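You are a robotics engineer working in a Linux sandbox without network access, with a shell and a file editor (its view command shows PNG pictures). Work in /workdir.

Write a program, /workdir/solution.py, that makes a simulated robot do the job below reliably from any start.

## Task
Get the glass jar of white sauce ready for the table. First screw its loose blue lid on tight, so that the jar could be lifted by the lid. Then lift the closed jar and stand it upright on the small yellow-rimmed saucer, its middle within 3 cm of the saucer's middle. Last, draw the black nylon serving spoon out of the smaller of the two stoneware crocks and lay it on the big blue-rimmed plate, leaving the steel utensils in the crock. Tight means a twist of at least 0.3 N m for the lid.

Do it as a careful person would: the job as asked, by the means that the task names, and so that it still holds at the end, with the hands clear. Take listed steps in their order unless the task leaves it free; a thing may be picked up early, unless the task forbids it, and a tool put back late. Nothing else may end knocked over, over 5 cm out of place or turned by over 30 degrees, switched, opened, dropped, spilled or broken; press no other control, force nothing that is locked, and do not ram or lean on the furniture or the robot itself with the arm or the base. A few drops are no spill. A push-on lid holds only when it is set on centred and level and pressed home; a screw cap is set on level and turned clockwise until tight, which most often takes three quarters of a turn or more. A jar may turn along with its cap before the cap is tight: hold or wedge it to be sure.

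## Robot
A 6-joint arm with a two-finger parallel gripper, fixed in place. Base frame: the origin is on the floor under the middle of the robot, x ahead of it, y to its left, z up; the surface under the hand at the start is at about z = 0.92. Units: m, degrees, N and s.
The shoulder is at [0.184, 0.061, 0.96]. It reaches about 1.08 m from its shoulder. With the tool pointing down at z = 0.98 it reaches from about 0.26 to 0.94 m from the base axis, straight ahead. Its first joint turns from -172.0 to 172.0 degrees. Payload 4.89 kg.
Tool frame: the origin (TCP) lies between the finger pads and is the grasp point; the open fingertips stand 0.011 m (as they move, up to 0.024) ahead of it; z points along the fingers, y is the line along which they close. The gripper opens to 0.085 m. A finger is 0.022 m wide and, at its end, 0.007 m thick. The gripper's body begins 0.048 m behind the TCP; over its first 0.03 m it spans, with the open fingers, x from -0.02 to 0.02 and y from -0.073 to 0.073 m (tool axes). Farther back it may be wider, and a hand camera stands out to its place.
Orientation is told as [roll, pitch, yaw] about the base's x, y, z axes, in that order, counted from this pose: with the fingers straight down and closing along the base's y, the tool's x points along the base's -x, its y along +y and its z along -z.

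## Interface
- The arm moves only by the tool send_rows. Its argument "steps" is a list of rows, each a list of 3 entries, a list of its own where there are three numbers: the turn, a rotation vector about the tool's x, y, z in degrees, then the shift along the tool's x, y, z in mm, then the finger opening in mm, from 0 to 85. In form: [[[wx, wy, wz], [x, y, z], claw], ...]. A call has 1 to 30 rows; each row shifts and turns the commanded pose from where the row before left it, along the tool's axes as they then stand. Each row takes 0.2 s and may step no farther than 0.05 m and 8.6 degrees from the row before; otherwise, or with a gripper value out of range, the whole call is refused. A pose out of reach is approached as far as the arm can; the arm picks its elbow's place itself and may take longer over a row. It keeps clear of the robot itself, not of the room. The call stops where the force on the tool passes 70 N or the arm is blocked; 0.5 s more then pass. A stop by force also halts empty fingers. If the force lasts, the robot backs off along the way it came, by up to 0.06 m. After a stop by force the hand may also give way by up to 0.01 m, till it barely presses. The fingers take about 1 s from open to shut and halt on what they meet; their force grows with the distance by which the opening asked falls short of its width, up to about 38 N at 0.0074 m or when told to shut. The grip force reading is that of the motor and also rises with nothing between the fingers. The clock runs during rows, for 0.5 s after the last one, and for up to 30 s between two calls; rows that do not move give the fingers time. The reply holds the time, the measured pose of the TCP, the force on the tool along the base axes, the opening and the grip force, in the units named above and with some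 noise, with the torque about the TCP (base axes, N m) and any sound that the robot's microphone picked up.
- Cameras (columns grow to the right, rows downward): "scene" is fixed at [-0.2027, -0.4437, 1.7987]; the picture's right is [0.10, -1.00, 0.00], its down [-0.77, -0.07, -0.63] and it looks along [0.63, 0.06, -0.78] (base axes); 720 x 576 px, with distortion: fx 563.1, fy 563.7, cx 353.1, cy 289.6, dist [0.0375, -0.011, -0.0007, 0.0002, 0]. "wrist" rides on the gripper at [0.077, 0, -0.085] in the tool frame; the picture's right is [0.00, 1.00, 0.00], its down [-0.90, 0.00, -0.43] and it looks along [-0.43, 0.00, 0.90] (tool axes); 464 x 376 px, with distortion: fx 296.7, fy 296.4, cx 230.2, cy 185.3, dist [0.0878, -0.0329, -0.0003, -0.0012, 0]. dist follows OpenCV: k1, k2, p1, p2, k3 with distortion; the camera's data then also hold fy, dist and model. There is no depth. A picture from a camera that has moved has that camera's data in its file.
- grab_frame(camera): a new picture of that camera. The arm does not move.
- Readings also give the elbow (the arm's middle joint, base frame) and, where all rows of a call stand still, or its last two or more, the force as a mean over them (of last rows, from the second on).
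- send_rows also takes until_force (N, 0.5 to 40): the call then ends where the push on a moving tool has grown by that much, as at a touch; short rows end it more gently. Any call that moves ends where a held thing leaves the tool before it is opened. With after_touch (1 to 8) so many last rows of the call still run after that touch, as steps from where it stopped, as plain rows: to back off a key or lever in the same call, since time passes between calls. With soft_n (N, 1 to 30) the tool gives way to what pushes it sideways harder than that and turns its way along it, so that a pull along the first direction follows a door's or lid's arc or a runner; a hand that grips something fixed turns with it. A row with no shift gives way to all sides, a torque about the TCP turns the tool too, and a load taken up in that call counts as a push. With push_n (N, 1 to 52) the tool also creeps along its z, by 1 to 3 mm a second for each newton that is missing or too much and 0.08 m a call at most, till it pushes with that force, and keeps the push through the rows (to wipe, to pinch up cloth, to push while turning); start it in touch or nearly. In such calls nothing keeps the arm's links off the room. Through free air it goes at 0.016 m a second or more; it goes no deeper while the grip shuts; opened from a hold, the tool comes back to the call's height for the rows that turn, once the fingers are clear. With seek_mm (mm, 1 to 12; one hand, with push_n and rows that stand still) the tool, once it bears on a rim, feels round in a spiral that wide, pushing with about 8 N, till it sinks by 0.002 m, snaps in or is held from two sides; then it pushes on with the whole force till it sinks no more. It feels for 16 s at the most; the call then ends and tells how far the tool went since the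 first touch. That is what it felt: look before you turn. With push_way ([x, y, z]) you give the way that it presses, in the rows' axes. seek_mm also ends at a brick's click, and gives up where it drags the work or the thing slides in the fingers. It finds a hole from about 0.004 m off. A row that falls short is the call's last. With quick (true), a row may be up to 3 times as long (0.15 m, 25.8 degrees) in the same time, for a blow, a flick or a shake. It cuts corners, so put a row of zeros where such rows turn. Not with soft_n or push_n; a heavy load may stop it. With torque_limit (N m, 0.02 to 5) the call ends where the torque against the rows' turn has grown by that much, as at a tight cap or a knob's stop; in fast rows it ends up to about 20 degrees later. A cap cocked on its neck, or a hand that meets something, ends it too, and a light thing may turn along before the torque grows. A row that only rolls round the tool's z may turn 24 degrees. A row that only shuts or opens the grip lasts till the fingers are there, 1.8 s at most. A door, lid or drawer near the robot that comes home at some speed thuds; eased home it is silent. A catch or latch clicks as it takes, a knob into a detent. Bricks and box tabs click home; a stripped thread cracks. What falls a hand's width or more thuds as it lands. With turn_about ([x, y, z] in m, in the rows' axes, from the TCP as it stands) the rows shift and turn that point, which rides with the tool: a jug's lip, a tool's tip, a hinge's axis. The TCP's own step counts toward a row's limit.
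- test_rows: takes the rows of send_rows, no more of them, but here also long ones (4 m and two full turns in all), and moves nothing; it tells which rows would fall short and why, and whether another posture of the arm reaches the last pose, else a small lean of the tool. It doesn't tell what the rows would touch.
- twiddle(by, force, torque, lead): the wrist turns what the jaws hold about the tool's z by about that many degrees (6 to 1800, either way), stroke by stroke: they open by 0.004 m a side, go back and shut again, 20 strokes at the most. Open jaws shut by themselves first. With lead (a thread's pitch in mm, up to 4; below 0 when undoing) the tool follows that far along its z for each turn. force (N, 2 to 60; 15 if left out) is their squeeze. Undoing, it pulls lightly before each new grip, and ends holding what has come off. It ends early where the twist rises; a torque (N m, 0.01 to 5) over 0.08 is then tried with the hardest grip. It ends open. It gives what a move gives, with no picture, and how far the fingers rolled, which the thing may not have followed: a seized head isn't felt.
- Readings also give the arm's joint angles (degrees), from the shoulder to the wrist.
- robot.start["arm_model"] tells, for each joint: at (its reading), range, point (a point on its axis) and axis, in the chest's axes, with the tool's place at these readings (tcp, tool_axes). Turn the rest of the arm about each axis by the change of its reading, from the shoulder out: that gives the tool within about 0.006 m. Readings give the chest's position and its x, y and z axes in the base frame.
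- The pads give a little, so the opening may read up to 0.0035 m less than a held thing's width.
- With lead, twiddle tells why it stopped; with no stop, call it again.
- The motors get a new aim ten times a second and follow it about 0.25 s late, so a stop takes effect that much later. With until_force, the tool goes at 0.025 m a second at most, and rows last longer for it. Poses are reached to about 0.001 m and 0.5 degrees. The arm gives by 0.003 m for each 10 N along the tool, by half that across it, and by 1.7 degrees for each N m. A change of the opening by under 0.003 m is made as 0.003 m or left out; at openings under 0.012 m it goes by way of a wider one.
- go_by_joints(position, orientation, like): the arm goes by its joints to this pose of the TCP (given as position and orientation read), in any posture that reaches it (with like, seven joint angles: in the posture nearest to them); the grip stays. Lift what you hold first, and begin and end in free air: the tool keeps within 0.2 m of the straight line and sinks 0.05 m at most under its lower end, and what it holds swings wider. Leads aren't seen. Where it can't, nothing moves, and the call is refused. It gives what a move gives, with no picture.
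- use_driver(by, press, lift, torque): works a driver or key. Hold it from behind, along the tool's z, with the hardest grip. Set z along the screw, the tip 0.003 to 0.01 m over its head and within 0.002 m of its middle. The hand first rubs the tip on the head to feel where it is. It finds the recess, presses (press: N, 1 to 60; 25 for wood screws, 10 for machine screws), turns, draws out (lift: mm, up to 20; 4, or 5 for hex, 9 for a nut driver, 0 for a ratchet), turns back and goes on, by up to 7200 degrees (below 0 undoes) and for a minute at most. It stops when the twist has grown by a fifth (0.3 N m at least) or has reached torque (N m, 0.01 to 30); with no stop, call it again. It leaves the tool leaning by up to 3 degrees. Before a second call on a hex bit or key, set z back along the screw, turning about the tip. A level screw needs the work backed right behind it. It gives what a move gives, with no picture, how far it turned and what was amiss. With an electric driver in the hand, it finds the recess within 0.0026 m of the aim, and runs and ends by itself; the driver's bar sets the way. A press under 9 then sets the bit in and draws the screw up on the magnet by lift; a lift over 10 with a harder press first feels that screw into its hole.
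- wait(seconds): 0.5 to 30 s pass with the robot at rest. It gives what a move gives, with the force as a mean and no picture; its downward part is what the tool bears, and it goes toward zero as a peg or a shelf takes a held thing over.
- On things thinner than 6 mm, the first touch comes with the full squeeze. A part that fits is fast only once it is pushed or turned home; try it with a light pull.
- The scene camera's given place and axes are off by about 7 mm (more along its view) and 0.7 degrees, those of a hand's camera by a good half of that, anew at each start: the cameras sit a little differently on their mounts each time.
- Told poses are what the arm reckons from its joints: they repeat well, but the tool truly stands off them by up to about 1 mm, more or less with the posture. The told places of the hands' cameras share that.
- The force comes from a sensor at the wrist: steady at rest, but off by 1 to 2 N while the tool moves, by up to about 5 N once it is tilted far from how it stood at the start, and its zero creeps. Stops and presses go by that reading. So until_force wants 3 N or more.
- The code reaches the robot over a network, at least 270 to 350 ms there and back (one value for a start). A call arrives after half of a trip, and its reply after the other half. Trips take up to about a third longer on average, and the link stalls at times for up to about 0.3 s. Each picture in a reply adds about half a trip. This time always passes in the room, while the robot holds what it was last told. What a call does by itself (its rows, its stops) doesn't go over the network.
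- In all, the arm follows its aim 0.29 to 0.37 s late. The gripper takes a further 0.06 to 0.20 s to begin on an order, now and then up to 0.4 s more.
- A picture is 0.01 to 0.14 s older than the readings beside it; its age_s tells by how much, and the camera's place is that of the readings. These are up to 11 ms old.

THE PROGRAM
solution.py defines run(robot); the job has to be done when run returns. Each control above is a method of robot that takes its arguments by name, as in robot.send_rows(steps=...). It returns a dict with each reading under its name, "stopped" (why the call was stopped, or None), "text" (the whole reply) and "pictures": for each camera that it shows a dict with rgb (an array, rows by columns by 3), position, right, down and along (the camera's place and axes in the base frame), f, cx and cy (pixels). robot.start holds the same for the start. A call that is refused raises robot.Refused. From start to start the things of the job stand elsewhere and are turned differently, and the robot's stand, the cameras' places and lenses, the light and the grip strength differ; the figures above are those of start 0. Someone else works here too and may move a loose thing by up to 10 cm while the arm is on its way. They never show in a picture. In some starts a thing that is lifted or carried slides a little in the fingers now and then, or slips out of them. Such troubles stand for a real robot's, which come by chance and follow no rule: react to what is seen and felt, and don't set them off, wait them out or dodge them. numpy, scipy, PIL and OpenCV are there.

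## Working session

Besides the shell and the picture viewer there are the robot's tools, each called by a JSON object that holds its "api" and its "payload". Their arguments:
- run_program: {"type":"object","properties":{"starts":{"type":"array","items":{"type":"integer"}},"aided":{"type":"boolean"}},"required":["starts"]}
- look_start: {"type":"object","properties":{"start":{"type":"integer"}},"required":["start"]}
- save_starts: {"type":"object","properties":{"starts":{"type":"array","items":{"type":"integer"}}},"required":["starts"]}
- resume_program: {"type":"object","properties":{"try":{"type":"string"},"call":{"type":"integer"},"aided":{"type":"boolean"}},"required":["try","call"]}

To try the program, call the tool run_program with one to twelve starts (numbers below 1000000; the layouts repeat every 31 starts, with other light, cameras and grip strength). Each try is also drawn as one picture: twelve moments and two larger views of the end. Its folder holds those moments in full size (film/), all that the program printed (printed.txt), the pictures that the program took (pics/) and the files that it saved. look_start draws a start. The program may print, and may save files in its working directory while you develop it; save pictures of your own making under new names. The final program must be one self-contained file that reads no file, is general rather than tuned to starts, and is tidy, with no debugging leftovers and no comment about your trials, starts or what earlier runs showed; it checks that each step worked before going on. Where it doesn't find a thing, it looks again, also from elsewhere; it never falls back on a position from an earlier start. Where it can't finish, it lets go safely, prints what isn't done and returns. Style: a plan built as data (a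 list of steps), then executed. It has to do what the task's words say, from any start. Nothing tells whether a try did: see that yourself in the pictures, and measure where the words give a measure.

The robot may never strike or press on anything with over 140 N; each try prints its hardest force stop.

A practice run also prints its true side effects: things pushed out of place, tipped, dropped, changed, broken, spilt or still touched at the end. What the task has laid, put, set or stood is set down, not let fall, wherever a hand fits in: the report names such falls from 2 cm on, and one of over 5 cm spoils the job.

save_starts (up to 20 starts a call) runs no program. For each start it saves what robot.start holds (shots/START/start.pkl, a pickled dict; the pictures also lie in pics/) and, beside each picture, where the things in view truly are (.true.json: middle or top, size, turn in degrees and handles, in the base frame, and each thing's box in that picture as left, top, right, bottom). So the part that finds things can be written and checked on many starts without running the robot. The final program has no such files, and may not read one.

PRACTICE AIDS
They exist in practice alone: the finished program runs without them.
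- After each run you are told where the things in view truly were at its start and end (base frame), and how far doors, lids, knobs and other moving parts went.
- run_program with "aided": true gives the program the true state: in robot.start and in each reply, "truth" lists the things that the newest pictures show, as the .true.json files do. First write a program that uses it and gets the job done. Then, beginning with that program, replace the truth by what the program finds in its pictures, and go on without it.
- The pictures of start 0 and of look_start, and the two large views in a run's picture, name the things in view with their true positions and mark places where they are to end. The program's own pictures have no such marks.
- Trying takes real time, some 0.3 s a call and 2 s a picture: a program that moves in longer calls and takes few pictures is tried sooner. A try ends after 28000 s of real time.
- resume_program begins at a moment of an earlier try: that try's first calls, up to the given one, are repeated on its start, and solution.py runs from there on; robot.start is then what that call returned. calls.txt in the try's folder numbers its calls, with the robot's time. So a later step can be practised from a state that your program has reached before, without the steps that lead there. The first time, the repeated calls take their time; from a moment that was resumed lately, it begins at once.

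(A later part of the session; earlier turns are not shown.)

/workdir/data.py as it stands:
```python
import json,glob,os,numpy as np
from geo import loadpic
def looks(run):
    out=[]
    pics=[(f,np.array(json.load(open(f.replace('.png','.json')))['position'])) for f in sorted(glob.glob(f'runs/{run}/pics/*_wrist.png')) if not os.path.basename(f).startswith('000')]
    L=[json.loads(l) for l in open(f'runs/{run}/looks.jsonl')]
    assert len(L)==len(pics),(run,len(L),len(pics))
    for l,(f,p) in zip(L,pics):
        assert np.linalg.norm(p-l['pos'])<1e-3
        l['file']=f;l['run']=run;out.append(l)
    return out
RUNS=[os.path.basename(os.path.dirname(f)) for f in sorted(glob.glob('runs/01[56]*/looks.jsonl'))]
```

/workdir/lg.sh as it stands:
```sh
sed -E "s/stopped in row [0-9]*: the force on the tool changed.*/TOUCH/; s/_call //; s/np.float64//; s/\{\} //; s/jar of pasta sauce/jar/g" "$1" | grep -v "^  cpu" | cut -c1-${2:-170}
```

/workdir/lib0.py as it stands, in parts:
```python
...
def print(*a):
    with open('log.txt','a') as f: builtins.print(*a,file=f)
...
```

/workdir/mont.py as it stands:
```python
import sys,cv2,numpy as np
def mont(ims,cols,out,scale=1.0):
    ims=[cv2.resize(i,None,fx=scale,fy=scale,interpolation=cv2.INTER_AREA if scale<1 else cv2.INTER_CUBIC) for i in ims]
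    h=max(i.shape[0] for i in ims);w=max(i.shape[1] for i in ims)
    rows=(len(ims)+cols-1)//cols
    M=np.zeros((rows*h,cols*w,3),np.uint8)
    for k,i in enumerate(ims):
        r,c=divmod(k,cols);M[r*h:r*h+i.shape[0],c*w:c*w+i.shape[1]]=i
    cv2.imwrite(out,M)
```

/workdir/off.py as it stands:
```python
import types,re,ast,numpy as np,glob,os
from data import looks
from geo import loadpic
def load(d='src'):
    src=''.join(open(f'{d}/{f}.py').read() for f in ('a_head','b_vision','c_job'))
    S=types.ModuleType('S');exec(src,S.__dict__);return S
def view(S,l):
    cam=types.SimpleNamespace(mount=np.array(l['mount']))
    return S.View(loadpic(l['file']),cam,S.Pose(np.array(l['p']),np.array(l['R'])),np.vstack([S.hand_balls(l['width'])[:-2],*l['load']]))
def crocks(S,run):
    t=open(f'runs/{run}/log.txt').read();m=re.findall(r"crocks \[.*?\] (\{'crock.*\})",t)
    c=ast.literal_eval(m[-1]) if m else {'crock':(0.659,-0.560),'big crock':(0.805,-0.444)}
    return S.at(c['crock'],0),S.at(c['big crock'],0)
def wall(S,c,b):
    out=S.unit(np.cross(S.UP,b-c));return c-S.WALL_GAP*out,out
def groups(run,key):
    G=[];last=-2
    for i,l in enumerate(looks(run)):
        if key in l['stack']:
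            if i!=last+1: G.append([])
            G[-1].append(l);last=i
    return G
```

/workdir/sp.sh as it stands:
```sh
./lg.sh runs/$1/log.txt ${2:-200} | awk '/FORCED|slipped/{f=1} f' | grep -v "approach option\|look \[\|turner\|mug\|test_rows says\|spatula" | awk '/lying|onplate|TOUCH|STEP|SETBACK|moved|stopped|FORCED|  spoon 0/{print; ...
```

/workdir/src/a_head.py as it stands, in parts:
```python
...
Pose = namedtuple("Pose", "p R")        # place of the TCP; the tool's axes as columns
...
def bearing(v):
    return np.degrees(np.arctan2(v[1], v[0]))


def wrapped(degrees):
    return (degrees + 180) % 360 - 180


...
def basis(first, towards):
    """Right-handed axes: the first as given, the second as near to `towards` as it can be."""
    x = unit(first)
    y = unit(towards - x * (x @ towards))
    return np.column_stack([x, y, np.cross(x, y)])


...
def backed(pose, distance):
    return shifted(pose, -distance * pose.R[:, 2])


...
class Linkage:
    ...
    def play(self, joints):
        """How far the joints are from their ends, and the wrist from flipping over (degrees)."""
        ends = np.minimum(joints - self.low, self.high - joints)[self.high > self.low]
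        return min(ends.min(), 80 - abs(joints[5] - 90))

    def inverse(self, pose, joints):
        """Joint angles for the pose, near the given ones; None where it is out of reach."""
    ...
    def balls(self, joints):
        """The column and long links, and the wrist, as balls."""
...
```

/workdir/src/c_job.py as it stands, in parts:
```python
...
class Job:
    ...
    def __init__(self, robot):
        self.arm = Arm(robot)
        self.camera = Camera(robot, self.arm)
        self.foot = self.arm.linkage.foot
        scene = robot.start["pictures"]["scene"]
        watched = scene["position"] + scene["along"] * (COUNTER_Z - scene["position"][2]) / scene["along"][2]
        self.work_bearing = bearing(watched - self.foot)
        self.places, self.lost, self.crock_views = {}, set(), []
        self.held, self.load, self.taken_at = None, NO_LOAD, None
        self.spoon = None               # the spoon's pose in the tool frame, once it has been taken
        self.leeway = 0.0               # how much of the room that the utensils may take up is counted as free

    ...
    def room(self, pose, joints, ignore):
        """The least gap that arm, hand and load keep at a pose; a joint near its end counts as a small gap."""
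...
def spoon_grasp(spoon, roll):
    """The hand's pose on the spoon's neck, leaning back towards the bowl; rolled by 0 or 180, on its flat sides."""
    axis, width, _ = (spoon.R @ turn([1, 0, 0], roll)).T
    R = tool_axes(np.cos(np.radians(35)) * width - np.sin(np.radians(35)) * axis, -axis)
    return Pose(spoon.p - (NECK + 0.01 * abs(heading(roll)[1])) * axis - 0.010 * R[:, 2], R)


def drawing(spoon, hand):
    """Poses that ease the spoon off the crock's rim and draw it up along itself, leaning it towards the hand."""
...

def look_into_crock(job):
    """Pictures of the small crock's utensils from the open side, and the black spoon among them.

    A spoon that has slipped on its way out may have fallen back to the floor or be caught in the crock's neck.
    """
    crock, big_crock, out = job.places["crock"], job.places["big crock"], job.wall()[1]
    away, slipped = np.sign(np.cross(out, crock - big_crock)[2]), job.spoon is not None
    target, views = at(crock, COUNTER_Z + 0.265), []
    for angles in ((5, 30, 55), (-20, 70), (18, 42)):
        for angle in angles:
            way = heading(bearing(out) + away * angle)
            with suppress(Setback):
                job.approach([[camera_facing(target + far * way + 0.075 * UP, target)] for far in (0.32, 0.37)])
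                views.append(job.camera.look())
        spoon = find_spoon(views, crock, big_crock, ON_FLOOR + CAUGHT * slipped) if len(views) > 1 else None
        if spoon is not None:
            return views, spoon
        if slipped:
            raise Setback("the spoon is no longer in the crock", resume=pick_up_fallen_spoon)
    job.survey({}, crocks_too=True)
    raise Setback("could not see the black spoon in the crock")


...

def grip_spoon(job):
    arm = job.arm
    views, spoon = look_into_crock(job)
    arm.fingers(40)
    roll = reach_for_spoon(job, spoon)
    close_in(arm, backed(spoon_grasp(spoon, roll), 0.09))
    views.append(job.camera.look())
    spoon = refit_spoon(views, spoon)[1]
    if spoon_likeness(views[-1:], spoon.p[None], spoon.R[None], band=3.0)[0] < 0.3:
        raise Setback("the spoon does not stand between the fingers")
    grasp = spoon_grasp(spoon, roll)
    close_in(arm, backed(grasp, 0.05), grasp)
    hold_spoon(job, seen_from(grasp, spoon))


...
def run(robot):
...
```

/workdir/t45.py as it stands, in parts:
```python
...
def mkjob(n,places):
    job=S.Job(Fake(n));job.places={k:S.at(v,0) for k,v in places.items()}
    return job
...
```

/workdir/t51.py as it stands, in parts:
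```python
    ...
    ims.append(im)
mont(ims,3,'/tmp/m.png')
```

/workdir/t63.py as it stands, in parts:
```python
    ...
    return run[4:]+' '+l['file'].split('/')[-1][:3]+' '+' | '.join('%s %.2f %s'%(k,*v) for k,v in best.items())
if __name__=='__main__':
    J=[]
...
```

{"api": "run_program", "payload": {"starts": [232,233,234,235,236,237,238,239,240,241,242,243], "aided": true}}

```text
start 232: the program ran to its end; ended at 206 s after 127 calls; force stops 0; side effects: nylon spoon is still touched; picture: runs/075_start232/film.png
truly, at the start (base frame, m): jar of pasta sauce middle [0.439, -0.388, 0.999], turned -130.0 degrees; saucer middle [0.086, -0.614, 0.929], turned -162.0 degrees; serving spoon middle [0.579, -0.661, 1.077], turned -130.0 degrees; dinner plate middle [0.532, -0.204, 0.932], turned 135.0 degrees; slotted turner middle [0.564, -0.611, 1.073], turned 117.0 degrees; lid middle [0.214, -0.352, 0.927], turned 135.0 degrees; serving spoon middle [0.612, -0.62, 1.064], turned -1.0 degrees; slotted turner middle [0.708, -0.547, 1.092], turned -149.0 degrees; small stoneware crock middle [0.588, -0.631, 1.016], turned 135.0 degrees; spatula middle [0.749, -0.484, 1.07], turned 29.0 degrees
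truly, at the end (base frame, m): jar of pasta sauce middle [0.439, -0.388, 0.999], turned -130.0 degrees; serving spoon middle [0.284, -0.51, 1.0], turned -163.0 degrees; dinner plate middle [0.532, -0.204, 0.932], turned 135.0 degrees; lid middle [0.214, -0.352, 0.927], turned 135.0 degrees; slotted turner middle [0.565, -0.61, 1.073], turned 116.0 degrees; small stoneware crock middle [0.588, -0.631, 1.016], turned 135.0 degrees; serving spoon middle [0.611, -0.618, 1.064], turned 0.0 degrees
truly, parts that move: sink-side top drawer slides from 0 (shut) to 420 (open) mm: 0 at the start, 0 to 0 on the way, 0 at the end
draw the spoon out of the crock: forced drop
draw the spoon out of the crock: the arm did not get where it was sent (it fell short)
draw the spoon out of the crock: the arm did not get where it was sent (it fell short)
draw the spoon out of the crock: the arm did not get where it was sent (it fell short)
Not done: take hold of the black spoon; draw the spoon out of the crock; have the spoon in the hand; lay the spoon on the plate; check the spoon on the plate.

start 233: the program ran to its end; ended at 534 s after 282 calls; force stops 0; side effects: nylon spoon was dropped, not set down; serving spoon was let fall 18 cm into its place; picture: runs/075_start233/film.png
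truly, at the start (base frame, m): jar of pasta sauce middle [0.48, -0.53, 0.999], turned -120.0 degrees; saucer middle [0.226, -0.679, 0.929], turned 14.0 degrees; serving spoon middle [0.649, -0.661, 1.077], turned -130.0 degrees; dinner plate middle [0.594, -0.212, 0.932], turned 135.0 degrees; lid middle [0.276, -0.361, 0.927], turned 135.0 degrees
truly, at the end (base frame, m): jar of pasta sauce middle [0.48, -0.53, 0.999], turned -120.0 degrees; saucer middle [0.226, -0.679, 0.929], turned 14.0 degrees; serving spoon middle [0.077, -0.456, 0.923], turned 160.0 degrees; dinner plate middle [0.594, -0.212, 0.932], turned 135.0 degrees; spatula middle [0.82, -0.484, 1.07], turned 29.0 degrees; slotted turner middle [0.774, -0.538, 1.09], turned -154.0 degrees; slotted turner middle [0.636, -0.611, 1.073], turned 116.0 degrees; big stoneware crock middle [0.805, -0.515, 1.023], turned 135.0 degrees; serving spoon middle [0.682, -0.619, 1.064], turned -1.0 degrees; poppy mug middle [0.789, -0.556, 1.473], turned -133.0 degrees; coral pattern mug middle [0.899, -0.446, 1.473], turned -134.0 degrees; small stoneware crock middle [0.659, -0.631, 1.016], turned 134.0 degrees; poppy mug middle [0.684, -0.662, 1.473], turned -135.0 degrees
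lay the spoon on the plate: forced drop
have the spoon in the hand: could not find the spoon
take hold of the black spoon: the spoon is no longer in the crock
have the spoon in the hand: could not find the spoon
take hold of the black spoon: the spoon is no longer in the crock
have the spoon in the hand: could not find the spoon
take hold of the black spoon: the spoon is no longer in the crock
have the spoon in the hand: could not find the spoon
Not done: take hold of the black spoon; draw the spoon out of the crock; have the spoon in the hand; lay the spoon on the plate; check the spoon on the plate.

start 234: the program ran to its end; ended at 192 s after 128 calls; force stops 0; side effects: steel turner was pushed out of place; picture: runs/075_start234/film.png
truly, at the start (base frame, m): jar of pasta sauce middle [0.269, -0.463, 0.999], turned -136.0 degrees; saucer middle [0.243, -0.724, 0.929], turned -150.0 degrees; serving spoon middle [0.614, -0.626, 1.077], turned -130.0 degrees; dinner plate middle [0.585, -0.151, 0.932], turned 135.0 degrees; lid middle [0.267, -0.299, 0.927], turned 135.0 degrees
truly, at the end (base frame, m): jar of pasta sauce middle [0.269, -0.463, 0.999], turned -136.0 degrees; saucer middle [0.243, -0.724, 0.929], turned -150.0 degrees; serving spoon middle [0.554, -0.131, 0.948], turned -20.0 degrees; dinner plate middle [0.585, -0.15, 0.932], turned 135.0 degrees; spatula middle [0.785, -0.449, 1.069], turned 29.0 degrees; slotted turner middle [0.741, -0.507, 1.091], turned -152.0 degrees; big stoneware crock middle [0.769, -0.479, 1.023], turned 135.0 degrees; slotted turner middle [0.603, -0.574, 1.077], turned 110.0 degrees; coral pattern mug middle [0.864, -0.411, 1.473], turned -134.0 degrees; small stoneware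 crock middle [0.624, -0.596, 1.016], turned 134.0 degrees
truly, parts that move: sink-side top drawer slides from 0 (shut) to 420 (open) mm: 0 at the start, 0 to 0 on the way, 0 at the end
draw the spoon out of the crock: forced drop
Done: the closed jar stands on the saucer and the black spoon lies on the plate.

start 235: the program ran to its end; ended at 199 s after 121 calls; force stops 0; side effects: nylon spoon was dropped, not set down; serving spoon was let fall 15 cm into its place; picture: runs/075_start235/film.png
truly, at the start (base frame, m): jar of pasta sauce middle [0.364, -0.544, 0.999], turned -75.0 degrees; saucer middle [0.244, -0.672, 0.929], turned -57.0 degrees; serving spoon middle [0.685, -0.626, 1.077], turned -130.0 degrees; dinner plate middle [0.467, -0.218, 0.932], turned 146.0 degrees
truly, at the end (base frame, m): jar of pasta sauce middle [0.364, -0.544, 0.999], turned -75.0 degrees; saucer middle [0.244, -0.672, 0.929], turned -57.0 degrees; serving spoon middle [0.665, -0.603, 1.078], turned 169.0 degrees; dinner plate middle [0.467, -0.218, 0.932], turned 146.0 degrees; poppy mug middle [0.719, -0.626, 1.473], turned -135.0 degrees; slotted turner middle [0.67, -0.577, 1.074], turned 119.0 degrees; serving spoon middle [0.718, -0.586, 1.063], turned -2.0 degrees; small stoneware crock middle [0.695, -0.596, 1.016], turned 135.0 degrees; poppy mug middle [0.824, -0.52, 1.473], turned -133.0 degrees; lid middle [0.271, -0.455, 0.927], turned 135.0 degrees
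truly, parts that move: sink-side top drawer slides from 0 (shut) to 420 (open) mm: 0 at the start, 0 to 0 on the way, 0 at the end; blind cord pull turns from -1 (shut) to 40 (open) degrees: 0 at the start, 0 to 0 on the way, 0 at the end
draw the spoon out of the crock: forced drop
take hold of the black spoon: the fingers did not get hold of the spoon
take hold of the black spoon: the hand cannot get at the spoon
take hold of the black spoon: the hand cannot get at the spoon
take hold of the black spoon: the hand cannot get at the spoon
Not done: take hold of the black spoon; draw the spoon out of the crock; have the spoon in the hand; lay the spoon on the plate; check the spoon on the plate.

start 236: the program ran to its end; ended at 163 s after 101 calls; force stops 0; side effects: none; picture: runs/075_start236/film.png
truly, at the start (base frame, m): jar of pasta sauce middle [0.308, -0.404, 0.999], turned 102.0 degrees; saucer middle [0.24, -0.63, 0.929], turned 53.0 degrees; serving spoon middle [0.614, -0.626, 1.077], turned -130.0 degrees; dinner plate middle [0.438, -0.18, 0.932], turned -38.0 degrees; lid middle [0.265, -0.301, 0.927], turned 135.0 degrees; slotted turner middle [0.6, -0.576, 1.073], turned 117.0 degrees
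truly, at the end (base frame, m): jar of pasta sauce middle [0.308, -0.404, 0.999], turned 102.0 degrees; saucer middle [0.24, -0.63, 0.929], turned 53.0 degrees; serving spoon middle [0.4, -0.171, 0.948], turned -17.0 degrees; dinner plate middle [0.438, -0.18, 0.932], turned -38.0 degrees; lid middle [0.265, -0.301, 0.927], turned 135.0 degrees; spatula middle [0.785, -0.449, 1.069], turned 29.0 degrees; slotted turner middle [0.599, -0.575, 1.074], turned 115.0 degrees; slotted turner middle [0.741, -0.507, 1.091], turned -152.0 degrees; big stoneware crock middle [0.769, -0.479, 1.023], turned 135.0 degrees; serving spoon middle [0.647, -0.585, 1.064], turned -2.0 degrees
truly, parts that move: sink-side top drawer slides from 0 (shut) to 420 (open) mm: 0 at the start, 0 to 0 on the way, 0 at the end
draw the spoon out of the crock: forced drop
Done: the closed jar stands on the saucer and the black spoon lies on the plate.

start 237: the program ran to its end; ended at 191 s after 140 calls; force stops 0; side effects: none; picture: runs/075_start237/film.png
truly, at the start (base frame, m): jar of pasta sauce middle [0.21, -0.48, 0.999], turned -37.0 degrees; saucer middle [0.327, -0.773, 0.929], turned -67.0 degrees; serving spoon middle [0.649, -0.732, 1.077], turned -130.0 degrees; dinner plate middle [0.474, -0.293, 0.932], turned 134.0 degrees
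truly, at the end (base frame, m): jar of pasta sauce middle [0.21, -0.48, 0.999], turned -37.0 degrees; saucer middle [0.327, -0.773, 0.929], turned -67.0 degrees; serving spoon middle [0.46, -0.275, 0.948], turned -32.0 degrees; dinner plate middle [0.474, -0.293, 0.932], turned 134.0 degrees; slotted turner middle [0.636, -0.681, 1.073], turned 116.0 degrees; slotted turner middle [0.775, -0.611, 1.091], turned -153.0 degrees; spatula middle [0.82, -0.555, 1.069], turned 29.0 degrees; serving spoon middle [0.682, -0.689, 1.064], turned 0.0 degrees; big stoneware crock middle [0.805, -0.586, 1.023], turned 135.0 degrees; small stoneware crock middle [0.659, -0.701, 1.016], turned 135.0 degrees
lay the spoon on the plate: forced drop
Done: the closed jar stands on the saucer and the black spoon lies on the plate.

start 238: the program ran to its end; ended at 190 s after 131 calls; force stops 0; side effects: none; picture: runs/075_start238/film.png
truly, at the start (base frame, m): jar of pasta sauce middle [0.393, -0.39, 0.999], turned -175.0 degrees; saucer middle [0.11, -0.593, 0.929], turned 174.0 degrees; serving spoon middle [0.649, -0.59, 1.077], turned -130.0 degrees; dinner plate middle [0.585, -0.216, 0.932], turned 40.0 degrees; lid middle [0.238, -0.327, 0.927], turned 135.0 degrees
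truly, at the end (base frame, m): jar of pasta sauce middle [0.393, -0.39, 0.999], turned -175.0 degrees; saucer middle [0.11, -0.593, 0.929], turned 174.0 degrees; serving spoon middle [0.56, -0.196, 0.948], turned -26.0 degrees; dinner plate middle [0.585, -0.216, 0.932], turned 40.0 degrees; spatula middle [0.82, -0.413, 1.069], turned 29.0 degrees; slotted turner middle [0.775, -0.469, 1.09], turned -152.0 degrees; big stoneware crock middle [0.805, -0.444, 1.023], turned 135.0 degrees; serving spoon middle [0.683, -0.55, 1.063], turned -3.0 degrees; small stoneware crock middle [0.659, -0.56, 1.016], turned 135.0 degrees; poppy mug middle [0.789, -0.485, 1.473], turned -133.0 degrees
draw the spoon out of the crock: forced drop
Done: the closed jar stands on the saucer and the black spoon lies on the plate.

start 239: the program ran to its end; ended at 509 s after 336 calls; force stops 0; side effects: nylon spoon was dropped, not set down; serving spoon was let fall 7 cm into its place; picture: runs/075_start239/film.png
truly, at the start (base frame, m): jar of pasta sauce middle [0.362, -0.458, 0.999], turned -22.0 degrees; saucer middle [0.206, -0.713, 0.929], turned 38.0 degrees; serving spoon middle [0.579, -0.661, 1.077], turned -130.0 degrees; dinner plate middle [0.449, -0.22, 0.932], turned 62.0 degrees; lid middle [0.037, -0.528, 0.927], turned 135.0 degrees
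truly, at the end (base frame, m): jar of pasta sauce middle [0.362, -0.458, 0.999], turned -22.0 degrees; saucer middle [0.206, -0.713, 0.929], turned 38.0 degrees; serving spoon middle [0.5, -0.661, 1.174], turned -164.0 degrees; dinner plate middle [0.449, -0.22, 0.932], turned 62.0 degrees; poppy mug middle [0.613, -0.662, 1.473], turned -135.0 degrees; slotted turner middle [0.565, -0.611, 1.073], turned 116.0 degrees; serving spoon middle [0.612, -0.62, 1.064], turned -1.0 degrees; small stoneware crock middle [0.588, -0.631, 1.016], turned 135.0 degrees; poppy mug middle [0.718, -0.556, 1.473], turned -133.0 degrees
truly, parts that move: tap spout turns from -45 (shut) to 45 (open) degrees: 0 at the start, 0 to 0 on the way, 0 at the end; hot tap turns from 0 (shut) to 80 (open) degrees: 0 at the start, 0 to 0 on the way, 0 at the end
draw the spoon out of the crock: forced drop
take hold of the black spoon: the spoon is no longer in the crock
have the spoon in the hand: could not find the spoon
take hold of the black spoon: the spoon is no longer in the crock
have the spoon in the hand: could not find the spoon
take hold of the black spoon: the spoon is no longer in the crock
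have the spoon in the hand: could not find the spoon
take hold of the black spoon: the spoon is no longer in the crock
Not done: have the spoon in the hand; lay the spoon on the plate; check the spoon on the plate.

start 240: the program ran to its end; ended at 152 s after 98 calls; force stops 0; side effects: none; picture: runs/075_start240/film.png
truly, at the start (base frame, m): jar of pasta sauce middle [0.392, -0.557, 0.999], turned 15.0 degrees; saucer middle [0.166, -0.749, 0.929], turned 49.0 degrees; serving spoon middle [0.649, -0.661, 1.077], turned -130.0 degrees; dinner plate middle [0.549, -0.286, 0.932], turned 155.0 degrees
truly, at the end (base frame, m): jar of pasta sauce middle [0.392, -0.557, 0.999], turned 15.0 degrees; saucer middle [0.166, -0.749, 0.929], turned 49.0 degrees; serving spoon middle [0.544, -0.26, 0.948], turned -36.0 degrees; dinner plate middle [0.549, -0.286, 0.932], turned 155.0 degrees; spatula middle [0.82, -0.484, 1.069], turned 29.0 degrees; slotted turner middle [0.775, -0.54, 1.091], turned -153.0 degrees; slotted turner middle [0.636, -0.611, 1.073], turned 116.0 degrees; big stoneware crock middle [0.805, -0.515, 1.023], turned 135.0 degrees; serving spoon middle [0.682, -0.619, 1.064], turned 0.0 degrees; small stoneware crock middle [0.659, -0.631, 1.016], turned 134.0 degrees
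truly, parts that move: sink-side top drawer slides from 0 (shut) to 420 (open) mm: 0 at the start, 0 to 0 on the way, 0 at the end; blind cord pull turns from -1 (shut) to 40 (open) degrees: 0 at the start, 0 to 0 on the way, 0 at the end
lay the spoon on the plate: forced drop
Done: the closed jar stands on the saucer and the black spoon lies on the plate.

start 241: the program ran to its end; ended at 174 s after 118 calls; force stops 0; side effects: none; picture: runs/075_start241/film.png
truly, at the start (base frame, m): jar of pasta sauce middle [0.477, -0.432, 0.999], turned 163.0 degrees; saucer middle [0.249, -0.547, 0.929], turned -43.0 degrees; serving spoon middle [0.685, -0.626, 1.077], turned -130.0 degrees; dinner plate middle [0.585, -0.196, 0.932], turned -98.0 degrees; lid middle [0.279, -0.358, 0.927], turned 135.0 degrees
truly, at the end (base frame, m): jar of pasta sauce middle [0.477, -0.432, 0.999], turned 163.0 degrees; saucer middle [0.249, -0.547, 0.929], turned -43.0 degrees; serving spoon middle [0.559, -0.176, 0.948], turned -22.0 degrees; dinner plate middle [0.585, -0.196, 0.932], turned -98.0 degrees; spatula middle [0.855, -0.449, 1.069], turned 29.0 degrees; slotted turner middle [0.81, -0.503, 1.09], turned -153.0 degrees; slotted turner middle [0.671, -0.576, 1.074], turned 116.0 degrees; big stoneware crock middle [0.84, -0.479, 1.023], turned 135.0 degrees; serving spoon middle [0.718, -0.585, 1.064], turned -2.0 degrees; small stoneware crock middle [0.695, -0.596, 1.016], turned 135.0 degrees; lid middle [0.279, -0.358, 0.927], turned 135.0 degrees
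draw the spoon out of the crock: forced drop
Done: the closed jar stands on the saucer and the black spoon lies on the plate.

start 242: the program ran to its end; ended at 192 s after 107 calls; force stops 0; side effects: none; picture: runs/075_start242/film.png
truly, at the start (base frame, m): jar of pasta sauce middle [0.214, -0.515, 0.999], turned -144.0 degrees; saucer middle [0.309, -0.759, 0.929], turned 50.0 degrees; serving spoon middle [0.649, -0.661, 1.077], turned -130.0 degrees; dinner plate middle [0.464, -0.3, 0.932], turned -10.0 degrees
truly, at the end (base frame, m): jar of pasta sauce middle [0.214, -0.515, 0.999], turned -144.0 degrees; saucer middle [0.309, -0.759, 0.929], turned 50.0 degrees; serving spoon middle [0.444, -0.28, 0.948], turned -36.0 degrees; dinner plate middle [0.464, -0.3, 0.932], turned -10.0 degrees; slotted turner middle [0.635, -0.612, 1.073], turned 116.0 degrees
truly, parts that move: sink-side top drawer slides from 0 (shut) to 420 (open) mm: 0 at the start, 0 to 0 on the way, 0 at the end; blind cord pull turns from -1 (shut) to 40 (open) degrees: 0 at the start, 0 to 0 on the way, 0 at the end
lay the spoon on the plate: forced drop
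Done: the closed jar stands on the saucer and the black spoon lies on the plate.

start 243: the program ran to its end; ended at 517 s after 306 calls; force stops 0; side effects: nylon spoon was dropped, not set down; serving spoon was let fall 5 cm into its place; picture: runs/075_start243/film.png
truly, at the start (base frame, m): jar of pasta sauce middle [0.279, -0.419, 0.999], turned -116.0 degrees; saucer middle [0.269, -0.803, 0.929], turned -146.0 degrees; serving spoon middle [0.579, -0.661, 1.077], turned -130.0 degrees; dinner plate middle [0.427, -0.198, 0.932], turned -54.0 degrees; lid middle [0.195, -0.371, 0.927], turned 135.0 degrees
truly, at the end (base frame, m): jar of pasta sauce middle [0.279, -0.419, 0.999], turned -116.0 degrees; saucer middle [0.269, -0.803, 0.929], turned -146.0 degrees; serving spoon middle [0.499, -0.657, 1.175], turned -165.0 degrees; dinner plate middle [0.427, -0.198, 0.932], turned -54.0 degrees; blind cord pull middle [0.438, -0.884, 1.462], turned to 0.0 degrees (shut -1.0, open 40.0); poppy mug middle [0.613, -0.662, 1.473], turned -135.0 degrees; slotted turner middle [0.565, -0.61, 1.073], turned 116.0 degrees; serving spoon middle [0.612, -0.619, 1.064], turned -1.0 degrees; small stoneware crock middle [0.588, -0.631, 1.016], turned 135.0 degrees; poppy mug middle [0.718, -0.556, 1.473], turned -133.0 degrees
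truly, parts that move: sink-side top drawer slides from 0 (shut) to 420 (open) mm: 0 at the start, 0 to 0 on the way, 0 at the end; blind cord pull turns from -1 (shut) to 40 (open) degrees: 0 at the start, 0 to 0 on the way, 0 at the end; hot tap turns from 0 (shut) to 80 (open) degrees: 0 at the start, 0 to 0 on the way, 0 at the end
draw the spoon out of the crock: forced drop
take hold of the black spoon: the spoon is no longer in the crock
have the spoon in the hand: could not find the spoon
take hold of the black spoon: the spoon is no longer in the crock
have the spoon in the hand: could not find the spoon
take hold of the black spoon: the spoon is no longer in the crock
have the spoon in the hand: could not find the spoon
take hold of the black spoon: the spoon is no longer in the crock
Not done: have the spoon in the hand; lay the spoon on the plate; check the spoon on the plate.
```

```bash
cd /workdir && for n in 232 235; do echo == $n; ./lg.sh runs/075_start$n/log.txt 190 | awk '/FORCED/{f=1} f' | grep -v "look \[\|mug\|spatula\|approach option\|turner" | head -44; done; for n in 239 243 233; do echo == $n; ./sp.sh 075_start$n | head -$((n==233?16:7)); done
```

```text
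== 232
FORCED DROP ['draw_spoon', 'g'] 19 24
SETBACK Setback('forced drop')
    1 t 107.3 p [0.4288, -0.6952, 1.3293] F [1.2, -1.3, 0.1] Tz 0.03 w 0.0 35.1 j7 9.6
    1 t 109.3 p [0.4288, -0.6952, 1.3293] F [1.6, -1.0, 0.4] Tz -0.04 w 0.0401 0.0 j7 9.6
    6 t 111.5 p [0.3483, -0.6421, 1.3558] F [1.5, -1.6, 0.5] Tz 0.05 w 0.0401 0.1 j7 3.1
    1 t 112.8 p [0.3486, -0.6422, 1.3557] F [1.6, -1.2, 0.2] Tz 0.0 w 0.0401 0.1 j7 3.1
STEP take hold of the black spoon
    9 t 115.9 p [0.4463, -0.4762, 1.2669] F [0.7, -0.2, -0.5] Tz -0.04 w 0.0401 0.1 j7 -15.9
     moved serving spoon [0.579, -0.661, 1.077] [0.507, -0.661, 1.137] -164.0 36
    8 t 119.5 p [0.3965, -0.5507, 1.2673] F [1.5, -0.7, -0.3] Tz -0.02 w 0.0401 0.1 j7 -53.2
    7 t 123.0 p [0.3818, -0.6382, 1.2672] F [0.3, -0.5, 0.7] Tz 0.04 w 0.0401 0.0 j7 -95.2
      spoon 0.68 [ 0.411 -0.687  1.208] [-0.73 -0.32  0.61] [-0.41  0.91 -0.02]
      spoon 0.39 [ 0.612 -0.571  1.207] [0.1  0.41 0.91] [-0.99  0.12  0.05]
      spoon 0.34 [ 0.517 -0.558  1.181] [-0.3   0.3   0.91] [0.86 0.5  0.11]
    1 t 129.4 p [0.3819, -0.6381, 1.2672] F [0.1, -0.8, 0.8] Tz 0.07 w 0.0401 0.1 j7 -95.2
    13 t 133.5 p [0.3152, -0.568, 1.2335] F [1.7, -0.8, -0.2] Tz -0.07 w 0.0401 0.0 j7 26.1
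    {'until_force': 5} 17 t 137.9 p [0.3762, -0.6136, 1.207] F [1.0, -0.5, 0.0] Tz -0.03 w 0.0401 0.1 j7 33.4
      spoon 0.67 [ 0.411 -0.687  1.207] [-0.75 -0.29  0.6 ] [-0.39  0.92 -0.04]
    {'until_force': 5} 20 t 143.8 p [0.445, -0.6646, 1.1775] F [1.1, -0.4, 0.4] Tz -0.05 w 0.0401 0.1 j7 39.9
    1 t 145.8 p [0.445, -0.6645, 1.1781] F [3.5, -0.1, 2.6] Tz -0.03 w 0.0031 39.2 j7 40.7
STEP draw the spoon out of the crock
    19 t 150.6 p [0.3005, -0.6084, 1.2645] F [2.5, -0.9, -1.0] Tz -0.24 w 0.0031 38.8 j7 49.7
    8 t 152.9 p [0.2353, -0.5266, 1.2643] F [2.0, -0.8, 0.0] Tz -0.17 w 0.0031 39.1 j7 47.3 out of reach, approached as far as the arm can: row 6 (row 6: the arm would meet the robot's body;
SETBACK Setback('the arm did not get where it was sent (it fell short)')
    1 t 154.1 p [0.2354, -0.5267, 1.2643] F [1.9, -0.5, -0.4] Tz -0.19 w 0.0031 38.3 j7 47.4
    1 t 155.3 p [0.2355, -0.5267, 1.2643] F [2.0, -0.8, -0.2] Tz -0.17 w 0.0031 38.9 j7 47.4
STEP draw the spoon out of the crock
    30 t 162.3 p [0.3717, -0.6625, 1.235] F [1.5, -1.0, 0.0] Tz -0.06 w 0.0031 39.2 j7 42.4
    9 t 165.2 p [0.3008, -0.6084, 1.2647] F [2.6, -0.9, -1.2] Tz -0.24 w 0.0031 38.6 j7 49.6
    8 t 167.4 p [0.2355, -0.5255, 1.2646] F [1.9, 0.0, -0.9] Tz -0.24 w 0.0031 38.9 j7 47.3 out of reach, approached as far as the arm can: row 6 (row 6: the arm would meet the robot's body;
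SETBACK Setback('the arm did not get where it was sent (it fell short)')
    1 t 168.7 p [0.2356, -0.5257, 1.2645] F [1.8, -0.1, -0.9] Tz -0.22 w 0.0031 38.4 j7 47.3
    1 t 170.0 p [0.2356, -0.5257, 1.2645] F [2.1, -0.4, -0.8] Tz -0.23 w 0.0031 38.8 j7 47.3
STEP draw the spoon out of the crock
    30 t 177.0 p [0.3733, -0.6631, 1.2352] F [2.3, -1.1, -1.0] Tz -0.13 w 0.0031 39.1 j7 42.6
    9 t 179.8 p [0.3017, -0.6085, 1.2646] F [2.2, -0.8, -1.0] Tz -0.21 w 0.0031 38.6 j7 49.5
    8 t 182.1 p [0.2363, -0.5251, 1.2648] F [1.9, -1.1, -1.0] Tz -0.15 w 0.0027 38.5 j7 47.2 out of reach, approached as far as the arm can: row 6 (row 6: the arm would meet the robot's body
SETBACK Setback('the arm did not get where it was sent (it fell short)')
    1 t 183.3 p [0.2364, -0.5253, 1.2648] F [2.2, -1.3, -1.4] Tz -0.17 w 0.0027 39.3 j7 47.2
    {'until_force': 5} 30 t 190.3 p [0.2369, -0.525, 1.1737] F [1.7, -0.5, -0.3] Tz -0.17 w 0.0027 39.2 j7 47.2
    {'until_force': 5} 30 t 197.3 p [0.2379, -0.5247, 1.0833] F [1.9, -0.8, -0.4] Tz -0.16 w 0.0027 38.8 j7 47.2
    {'until_force': 5} 30 t 200.4 p [0.238, -0.5249, 1.0605] F [1.2, -0.3, 1.2] Tz -0.12 w 0.0031 39.1 j7 49.3 TOUCH
    1 t 202.6 p [0.2381, -0.5251, 1.06] F [1.2, -0.2, -0.7] Tz -0.15 w 0.0847 0.2 j7 47.5
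    1 t 203.8 p [0.2381, -0.5251, 1.06] F [1.8, -0.5, -1.0] Tz -0.19 w 0.0847 0.2 j7 47.5
== 235
FORCED DROP ['draw_spoon', 'g'] 20 24
SETBACK Setback('forced drop')
    1 t 90.7 p [0.5265, -0.6465, 1.3371] F [-0.9, 0.1, -3.5] Tz -0.04 w 0.0 16.2 j7 16.2
    1 t 92.5 p [0.5265, -0.6465, 1.3371] F [-0.7, -0.1, -3.2] Tz -0.04 w 0.04 0.1 j7 16.2
    5 t 94.4 p [0.4489, -0.5887, 1.3604] F [-0.6, 0.1, -2.9] Tz -0.06 w 0.04 0.0 j7 13.4
    1 t 95.6 p [0.4491, -0.5888, 1.3604] F [-0.4, -0.3, -3.2] Tz -0.04 w 0.04 0.0 j7 13.4
STEP take hold of the black spoon
    9 t 98.8 p [0.5512, -0.4394, 1.2681] F [-0.1, 0.5, -2.1] Tz -0.11 w 0.04 0.2 j7 -6.1
     moved serving spoon [0.685, -0.626, 1.077] [0.67, -0.593, 1.079] 161.0 64
    7 t 102.1 p [0.5009, -0.5136, 1.2683] F [-0.6, -0.5, -2.4] Tz 0.04 w 0.04 0.1 j7 -39.1
    7 t 105.3 p [0.4869, -0.6009, 1.2675] F [-1.0, -0.3, -2.1] Tz 0.05 w 0.04 0.0 j7 -80.8
      spoon 0.84 [ 0.616 -0.574  1.193] [-0.45  0.13  0.88] [0.55 0.82 0.16]
      spoon 0.42 [ 0.657 -0.506  1.183] [-0.42  0.37  0.83] [0.89 0.35 0.29]
      spoon 0.34 [ 0.602 -0.528  1.192] [-0.32  0.39  0.86] [0.78 0.62 0.02]
    1 t 112.1 p [0.487, -0.6007, 1.2677] F [-1.0, -0.4, -2.0] Tz 0.08 w 0.04 0.1 j7 -80.7
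    15 t 116.7 p [0.5491, -0.4367, 1.1847] F [-0.6, 1.1, -2.8] Tz -0.17 w 0.04 0.0 j7 22.9
    {'until_force': 5} 17 t 121.0 p [0.5913, -0.5012, 1.1639] F [0.3, 0.8, -3.3] Tz -0.26 w 0.04 0.0 j7 22.7
      spoon 0.81 [ 0.617 -0.574  1.193] [-0.43  0.14  0.89] [0.53 0.84 0.12]
    {'until_force': 5} 19 t 126.5 p [0.6391, -0.5744, 1.1406] F [-0.6, 1.9, -3.0] Tz -0.22 w 0.04 0.0 j7 20.1
    1 t 128.3 p [0.6391, -0.5744, 1.1404] F [-0.6, 1.7, -3.2] Tz -0.22 w 0.0 17.0 j7 20.1
SETBACK Setback('the fingers did not get hold of the spoon')
    1 t 130.1 p [0.6391, -0.5743, 1.1405] F [-0.7, 1.8, -3.4] Tz -0.21 w 0.04 0.1 j7 20.1
    6 t 132.2 p [0.5847, -0.4945, 1.1656] F [0.1, 0.9, -2.9] Tz -0.23 w 0.04 0.0 j7 20.2
    1 t 133.4 p [0.5848, -0.4946, 1.1657] F [0.4, 1.1, -3.0] Tz -0.29 w 0.04 0.1 j7 20.2
STEP take hold of the black spoon
    10 t 137.2 p [0.5505, -0.439, 1.2682] F [0.4, -0.3, -2.6] Tz -0.11 w 0.04 0.0 j7 -6.1
     moved serving spoon [0.67, -0.593, 1.079] [0.665, -0.603, 1.078] 169.0 64
    7 t 140.6 p [0.5003, -0.5131, 1.2686] F [-0.3, -0.5, -2.2] Tz 0.04 w 0.04 0.2 j7 -39.2
    7 t 143.8 p [0.4872, -0.6007, 1.2677] F [-1.7, -0.4, -1.1] Tz 0.08 w 0.04 0.1 j7 -80.6
      spoon 0.91 [ 0.607 -0.591  1.192] [-0.48  0.1   0.87] [0.49 0.85 0.18]
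      spoon 0.33 [ 0.724 -0.525  1.192] [0.17 0.38 0.91] [ 0.98 -0.14 -0.12]
      spoon 0.31 [ 0.679 -0.499  1.207] [0.12 0.29 0.95] [ 0.95 -0.31 -0.03]
    1 t 150.5 p [0.4872, -0.6005, 1.2678] F [-1.8, -0.5, -1.2] Tz 0.09 w 0.04 0.1 j7 -80.5
SETBACK Setback('the hand cannot get at the spoon')
    1 t 151.9 p [0.4872, -0.6005, 1.2678] F [-1.8, -0.6, -1.2] Tz 0.1 w 0.04 0.0 j7 -80.5
    5 t 154.0 p [0.409, -0.6056, 1.3298] F [-1.2, -0.5, -2.4] Tz 0.08 w 0.04 0.2 j7 -91.8
    1 t 155.2 p [0.409, -0.6055, 1.3299] F [-1.3, -0.7, -2.4] Tz 0.1 w 0.04 0.2 j7 -91.8
STEP take hold of the black spoon
    13 t 159.3 p [0.55, -0.4388, 1.2687] F [-0.5, -0.4, -2.8] Tz -0.03 w 0.04 0.1 j7 -6.3
    7 t 162.8 p [0.4999, -0.5128, 1.2681] F [-0.8, -1.4, -3.5] Tz 0.14 w 0.04 0.1 j7 -39.4
    7 t 166.1 p [0.4866, -0.6008, 1.2673] F [-1.5, -0.4, -1.6] Tz 0.05 w 0.04 0.0 j7 -80.8
      spoon 0.91 [ 0.606 -0.591  1.191] [-0.48  0.09  0.87] [0.49 0.85 0.19]
      spoon 0.33 [ 0.724 -0.526  1.192] [0.17 0.37 0.91] [ 0.98 -0.14 -0.13]
      spoon 0.36 [ 0.651 -0.508  1.182] [-0.46  0.32  0.82] [0.87 0.35 0.35]
== 239
FORCED DROP ['draw_spoon', 'g'] 21 24
SETBACK Setback('forced drop')
STEP take hold of the black spoon
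     moved serving spoon [0.579, -0.661, 1.077] [0.5, -0.661, 1.174] -164.0 53
      spoon 0.37 [ 0.501 -0.665  1.182] [-0.44 -0.24  0.87] [-0.89  0.24 -0.39]
      spoon 0.49 [ 0.452 -0.681  1.249] [-0.45 -0.24  0.86] [ 0.57 -0.81  0.08]
      spoon 0.34 [ 0.644 -0.69   1.176] [ 0.45 -0.39  0.8 ] [ 0.89  0.27 -0.37]
== 243
FORCED DROP ['draw_spoon', 'g'] 23 24
SETBACK Setback('forced drop')
STEP take hold of the black spoon
     moved serving spoon [0.579, -0.661, 1.077] [0.499, -0.657, 1.175] -165.0 53
      spoon 0.43 [ 0.498 -0.666  1.203] [-0.34 -0.22  0.91] [-0.9   0.36 -0.25]
      spoon 0.39 [ 0.686 -0.683  1.165] [ 0.52 -0.28  0.81] [-0.74  0.32  0.59]
      spoon 0.52 [ 0.447 -0.664  1.246] [-0.59 -0.03  0.81] [-0.18  0.98 -0.09]
== 233
FORCED DROP ['approach', '_ap2'] 10 47
SETBACK Setback('forced drop')
STEP have the spoon in the hand
     moved serving spoon [0.649, -0.661, 1.077] [0.077, -0.456, 0.923] 160.0 2
      onplate False [0.077, -0.456, 0.923]
      lying 0.22 [ 0.683 -0.307] -154 err 624 46 [0.077, -0.456, 0.923]
      lying 0.26 [ 0.631 -0.501] 68 err 555 -92 [0.077, -0.456, 0.923]
      lying 0.24 [ 0.49  -0.135] -114 err 523 86 [0.077, -0.456, 0.923]
      lying 0.27 [ 0.528 -0.107] 16 err 570 -144 [0.077, -0.456, 0.923]
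     moved copper hook [0.636, -0.707, 1.567] [0.586, -0.756, 1.567] 135.0 0
      lying 0.21 [ 0.493 -0.466] -122 err 417 78 [0.077, -0.456, 0.923]
      lying 0.23 [ 0.533 -0.45 ] 44 err 456 -116 [0.077, -0.456, 0.923]
      lying 0.26 [ 0.674 -0.307] 50 err 615 -110 [0.077, -0.456, 0.923]
      lying 0.25 [ 0.678 -0.311] -154 err 618 46 [0.077, -0.456, 0.923]
      lying 0.24 [ 0.292 -0.564] -138 err 241 62 [0.077, -0.456, 0.923]
      lying 0.22 [ 0.138 -0.538] -136 err 102 64 [0.077, -0.456, 0.923]
```

```bash
cd /workdir && python3 - <<'EOF'
import cv2,numpy as np
from mont import mont
from off import *
ims=[]
for r in ('239','235','234'):
  G=groups('075_start'+r,'grip_spoon')
  L=[l for l in looks('075_start'+r) if 'grip_spoon' in l['stack']][4:8]
  for l in L:
    im=cv2.imread(l['file']);cv2.putText(im,r+' '+l['file'].split('/')[-1][:3]+' '+l['stack'][0],(5,20),0,0.55,(0,0,255),2);ims.append(im)
mont([cv2.resize(i,None,fx=.75,fy=.75) for i in ims],4,'/tmp/m.png')
EOF
```

```text
(no output)
```

View /tmp/m.png

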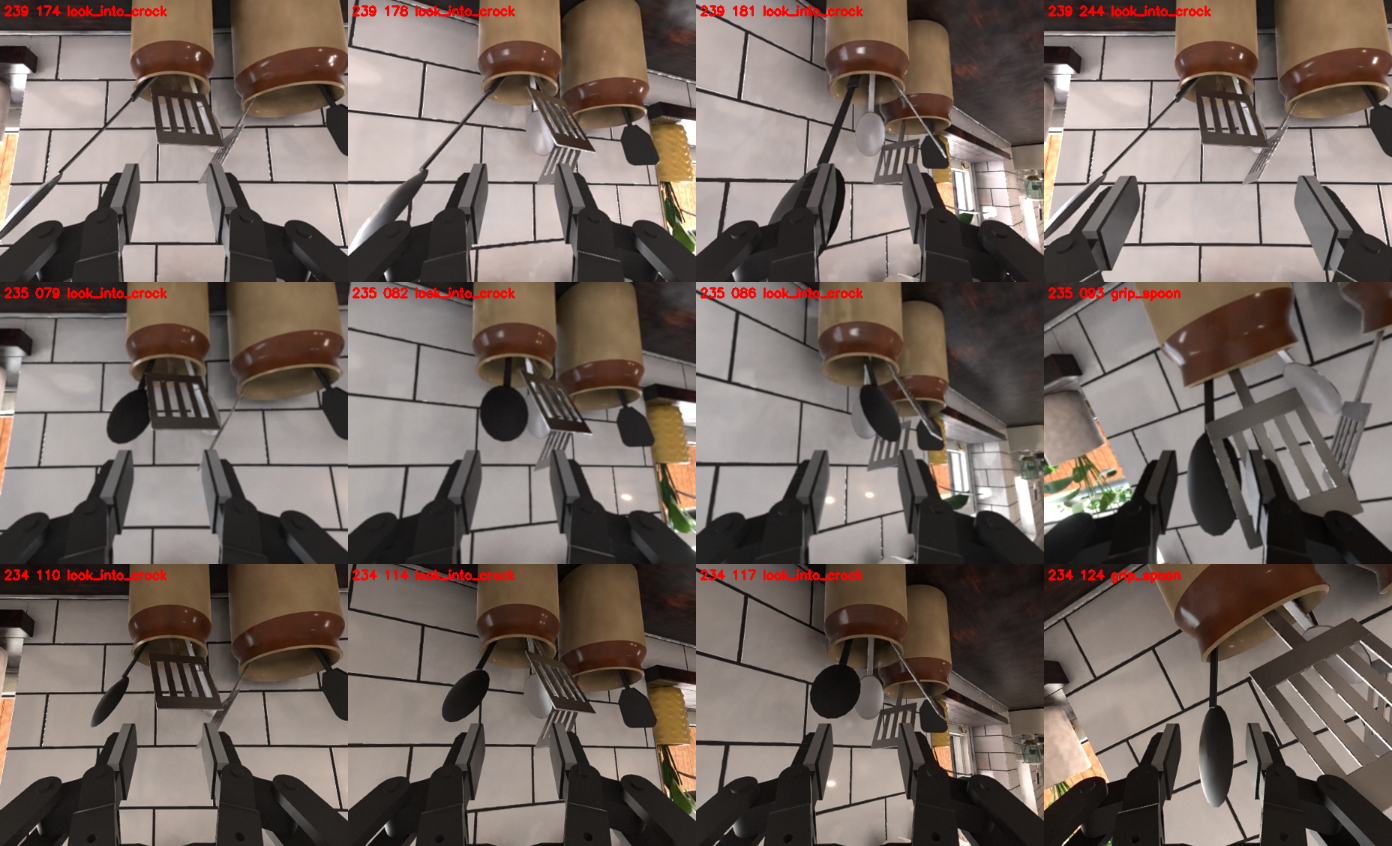

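```bash
cd /workdir && cat > t64.py <<'EOF'
import sys,re,numpy as np,t45,t60
from off import *
S=load();t45.S=S
def setup(run):
    n=int(run.split('start')[1])%31;c,b=crocks(S,run);T=looks(run)[-1]['truth']
    P={'crock':c,'big crock':b,'plate':T['dinner plate']['centre'],'saucer':T['saucer']['centre'],'jar':T['saucer']['centre']}
    job=t45.mkjob(n,P);l=groups(run,'look_into_crock')[1][2]
    t45.put(job,S.Pose(np.array(l['p']),np.array(l['R'])),40);return job
def spoon_of(p,a,w): return S.Pose(np.array(p),S.basis(np.array(a),np.array(w)))
if __name__=='__main__':
    job=setup('075_start235');sp=spoon_of([0.607,-0.591,1.192],[-0.48,0.1,0.87],[0.49,0.85,0.18]);arm=job.arm
    for roll in range(0,360,15):
        g=S.spoon_grasp(sp,roll);b=S.wrapped(S.bearing(-g.R[:,2])-S.bearing(job.wall()[1]))
        if not -20<b<100: continue
        o=[];q=None
        for p in [S.backed(g,0.17)]+S.drawing(sp,g):
            q=arm.linkage.inverse(p,arm.joints if q is None else q)
            if q is None: o.append('none');continue
            links,wrist=arm.linkage.balls(q)
            o.append('%d(pl%d j5 %d)'%(1000*job.room(p,q,('utensils','crock')),arm.linkage.play(q),q[5]))
        print(roll,'from out%+d'%b,'pitch %.2f'%g.R[2,2],*o)
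EOF
python3 t64.py; grep -c "test_rows says" runs/075_start235/log.txt; ./lg.sh runs/075_start235/log.txt | awk '/FORCED/{f=1} f' | grep "test_rows\|STEP\|approach" | uniq -c | head -20
```

```text
0 from out+94 pitch -0.36 none none none none none none none
225 from out-12 pitch -0.34 136(pl54 j5 106) 93(pl68 j5 101) 95(pl68 j5 101) 96(pl69 j5 100) 88(pl66 j5 103) 86(pl60 j5 109) 126(pl53 j5 116)
240 from out-1 pitch -0.25 115(pl46 j5 85) 98(pl71 j5 86) 101(pl72 j5 86) 111(pl71 j5 84) 97(pl66 j5 86) 94(pl60 j5 88) 130(pl52 j5 92)
255 from out+10 pitch -0.17 108(pl43 j5 61) 97(pl59 j5 69) 100(pl59 j5 69) 115(pl58 j5 68) 106(pl57 j5 67) 101(pl56 j5 67) 112(pl44 j5 66)
270 from out+22 pitch -0.12 75(pl30 j5 40) 65(pl43 j5 53) 66(pl42 j5 52) 75(pl41 j5 51) 96(pl38 j5 48) 91(pl36 j5 46) 85(pl34 j5 44)
285 from out+34 pitch -0.10 30(pl12 j5 22) 22(pl27 j5 37) 24(pl27 j5 37) 37(pl25 j5 35) 54(pl21 j5 31) 45(pl18 j5 28) 41(pl16 j5 26)
300 from out+47 pitch -0.10 none -14(pl12 j5 22) -12(pl12 j5 22) 9(pl11 j5 21) 13(pl6 j5 16) 7(pl3 j5 13) 8(pl3 j5 16)
315 from out+59 pitch -0.13 none -24(pl1 j5 11) -11(pl1 j5 11) 0(pl0 j5 10) none none none
330 from out+71 pitch -0.19 23(pl9 j5 19) 3(pl1 j5 11) 3(pl1 j5 11) 4(pl1 j5 11) 3(pl1 j5 11) none none
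345 from out+83 pitch -0.26 none 27(pl10 j5 20) 27(pl10 j5 20) 29(pl11 j5 21) none none none
11
      1 STEP take hold of the black spoon
      3     approach option 0 of 2 cpu 0.0
      1     approach option 0 of 1 cpu 0.0
      1 STEP take hold of the black spoon
      3     approach option 0 of 2 cpu 0.0
      1 STEP take hold of the black spoon
      3     approach option 0 of 2 cpu 0.0
      1 STEP take hold of the black spoon
      3     approach option 0 of 2 cpu 0.0
```

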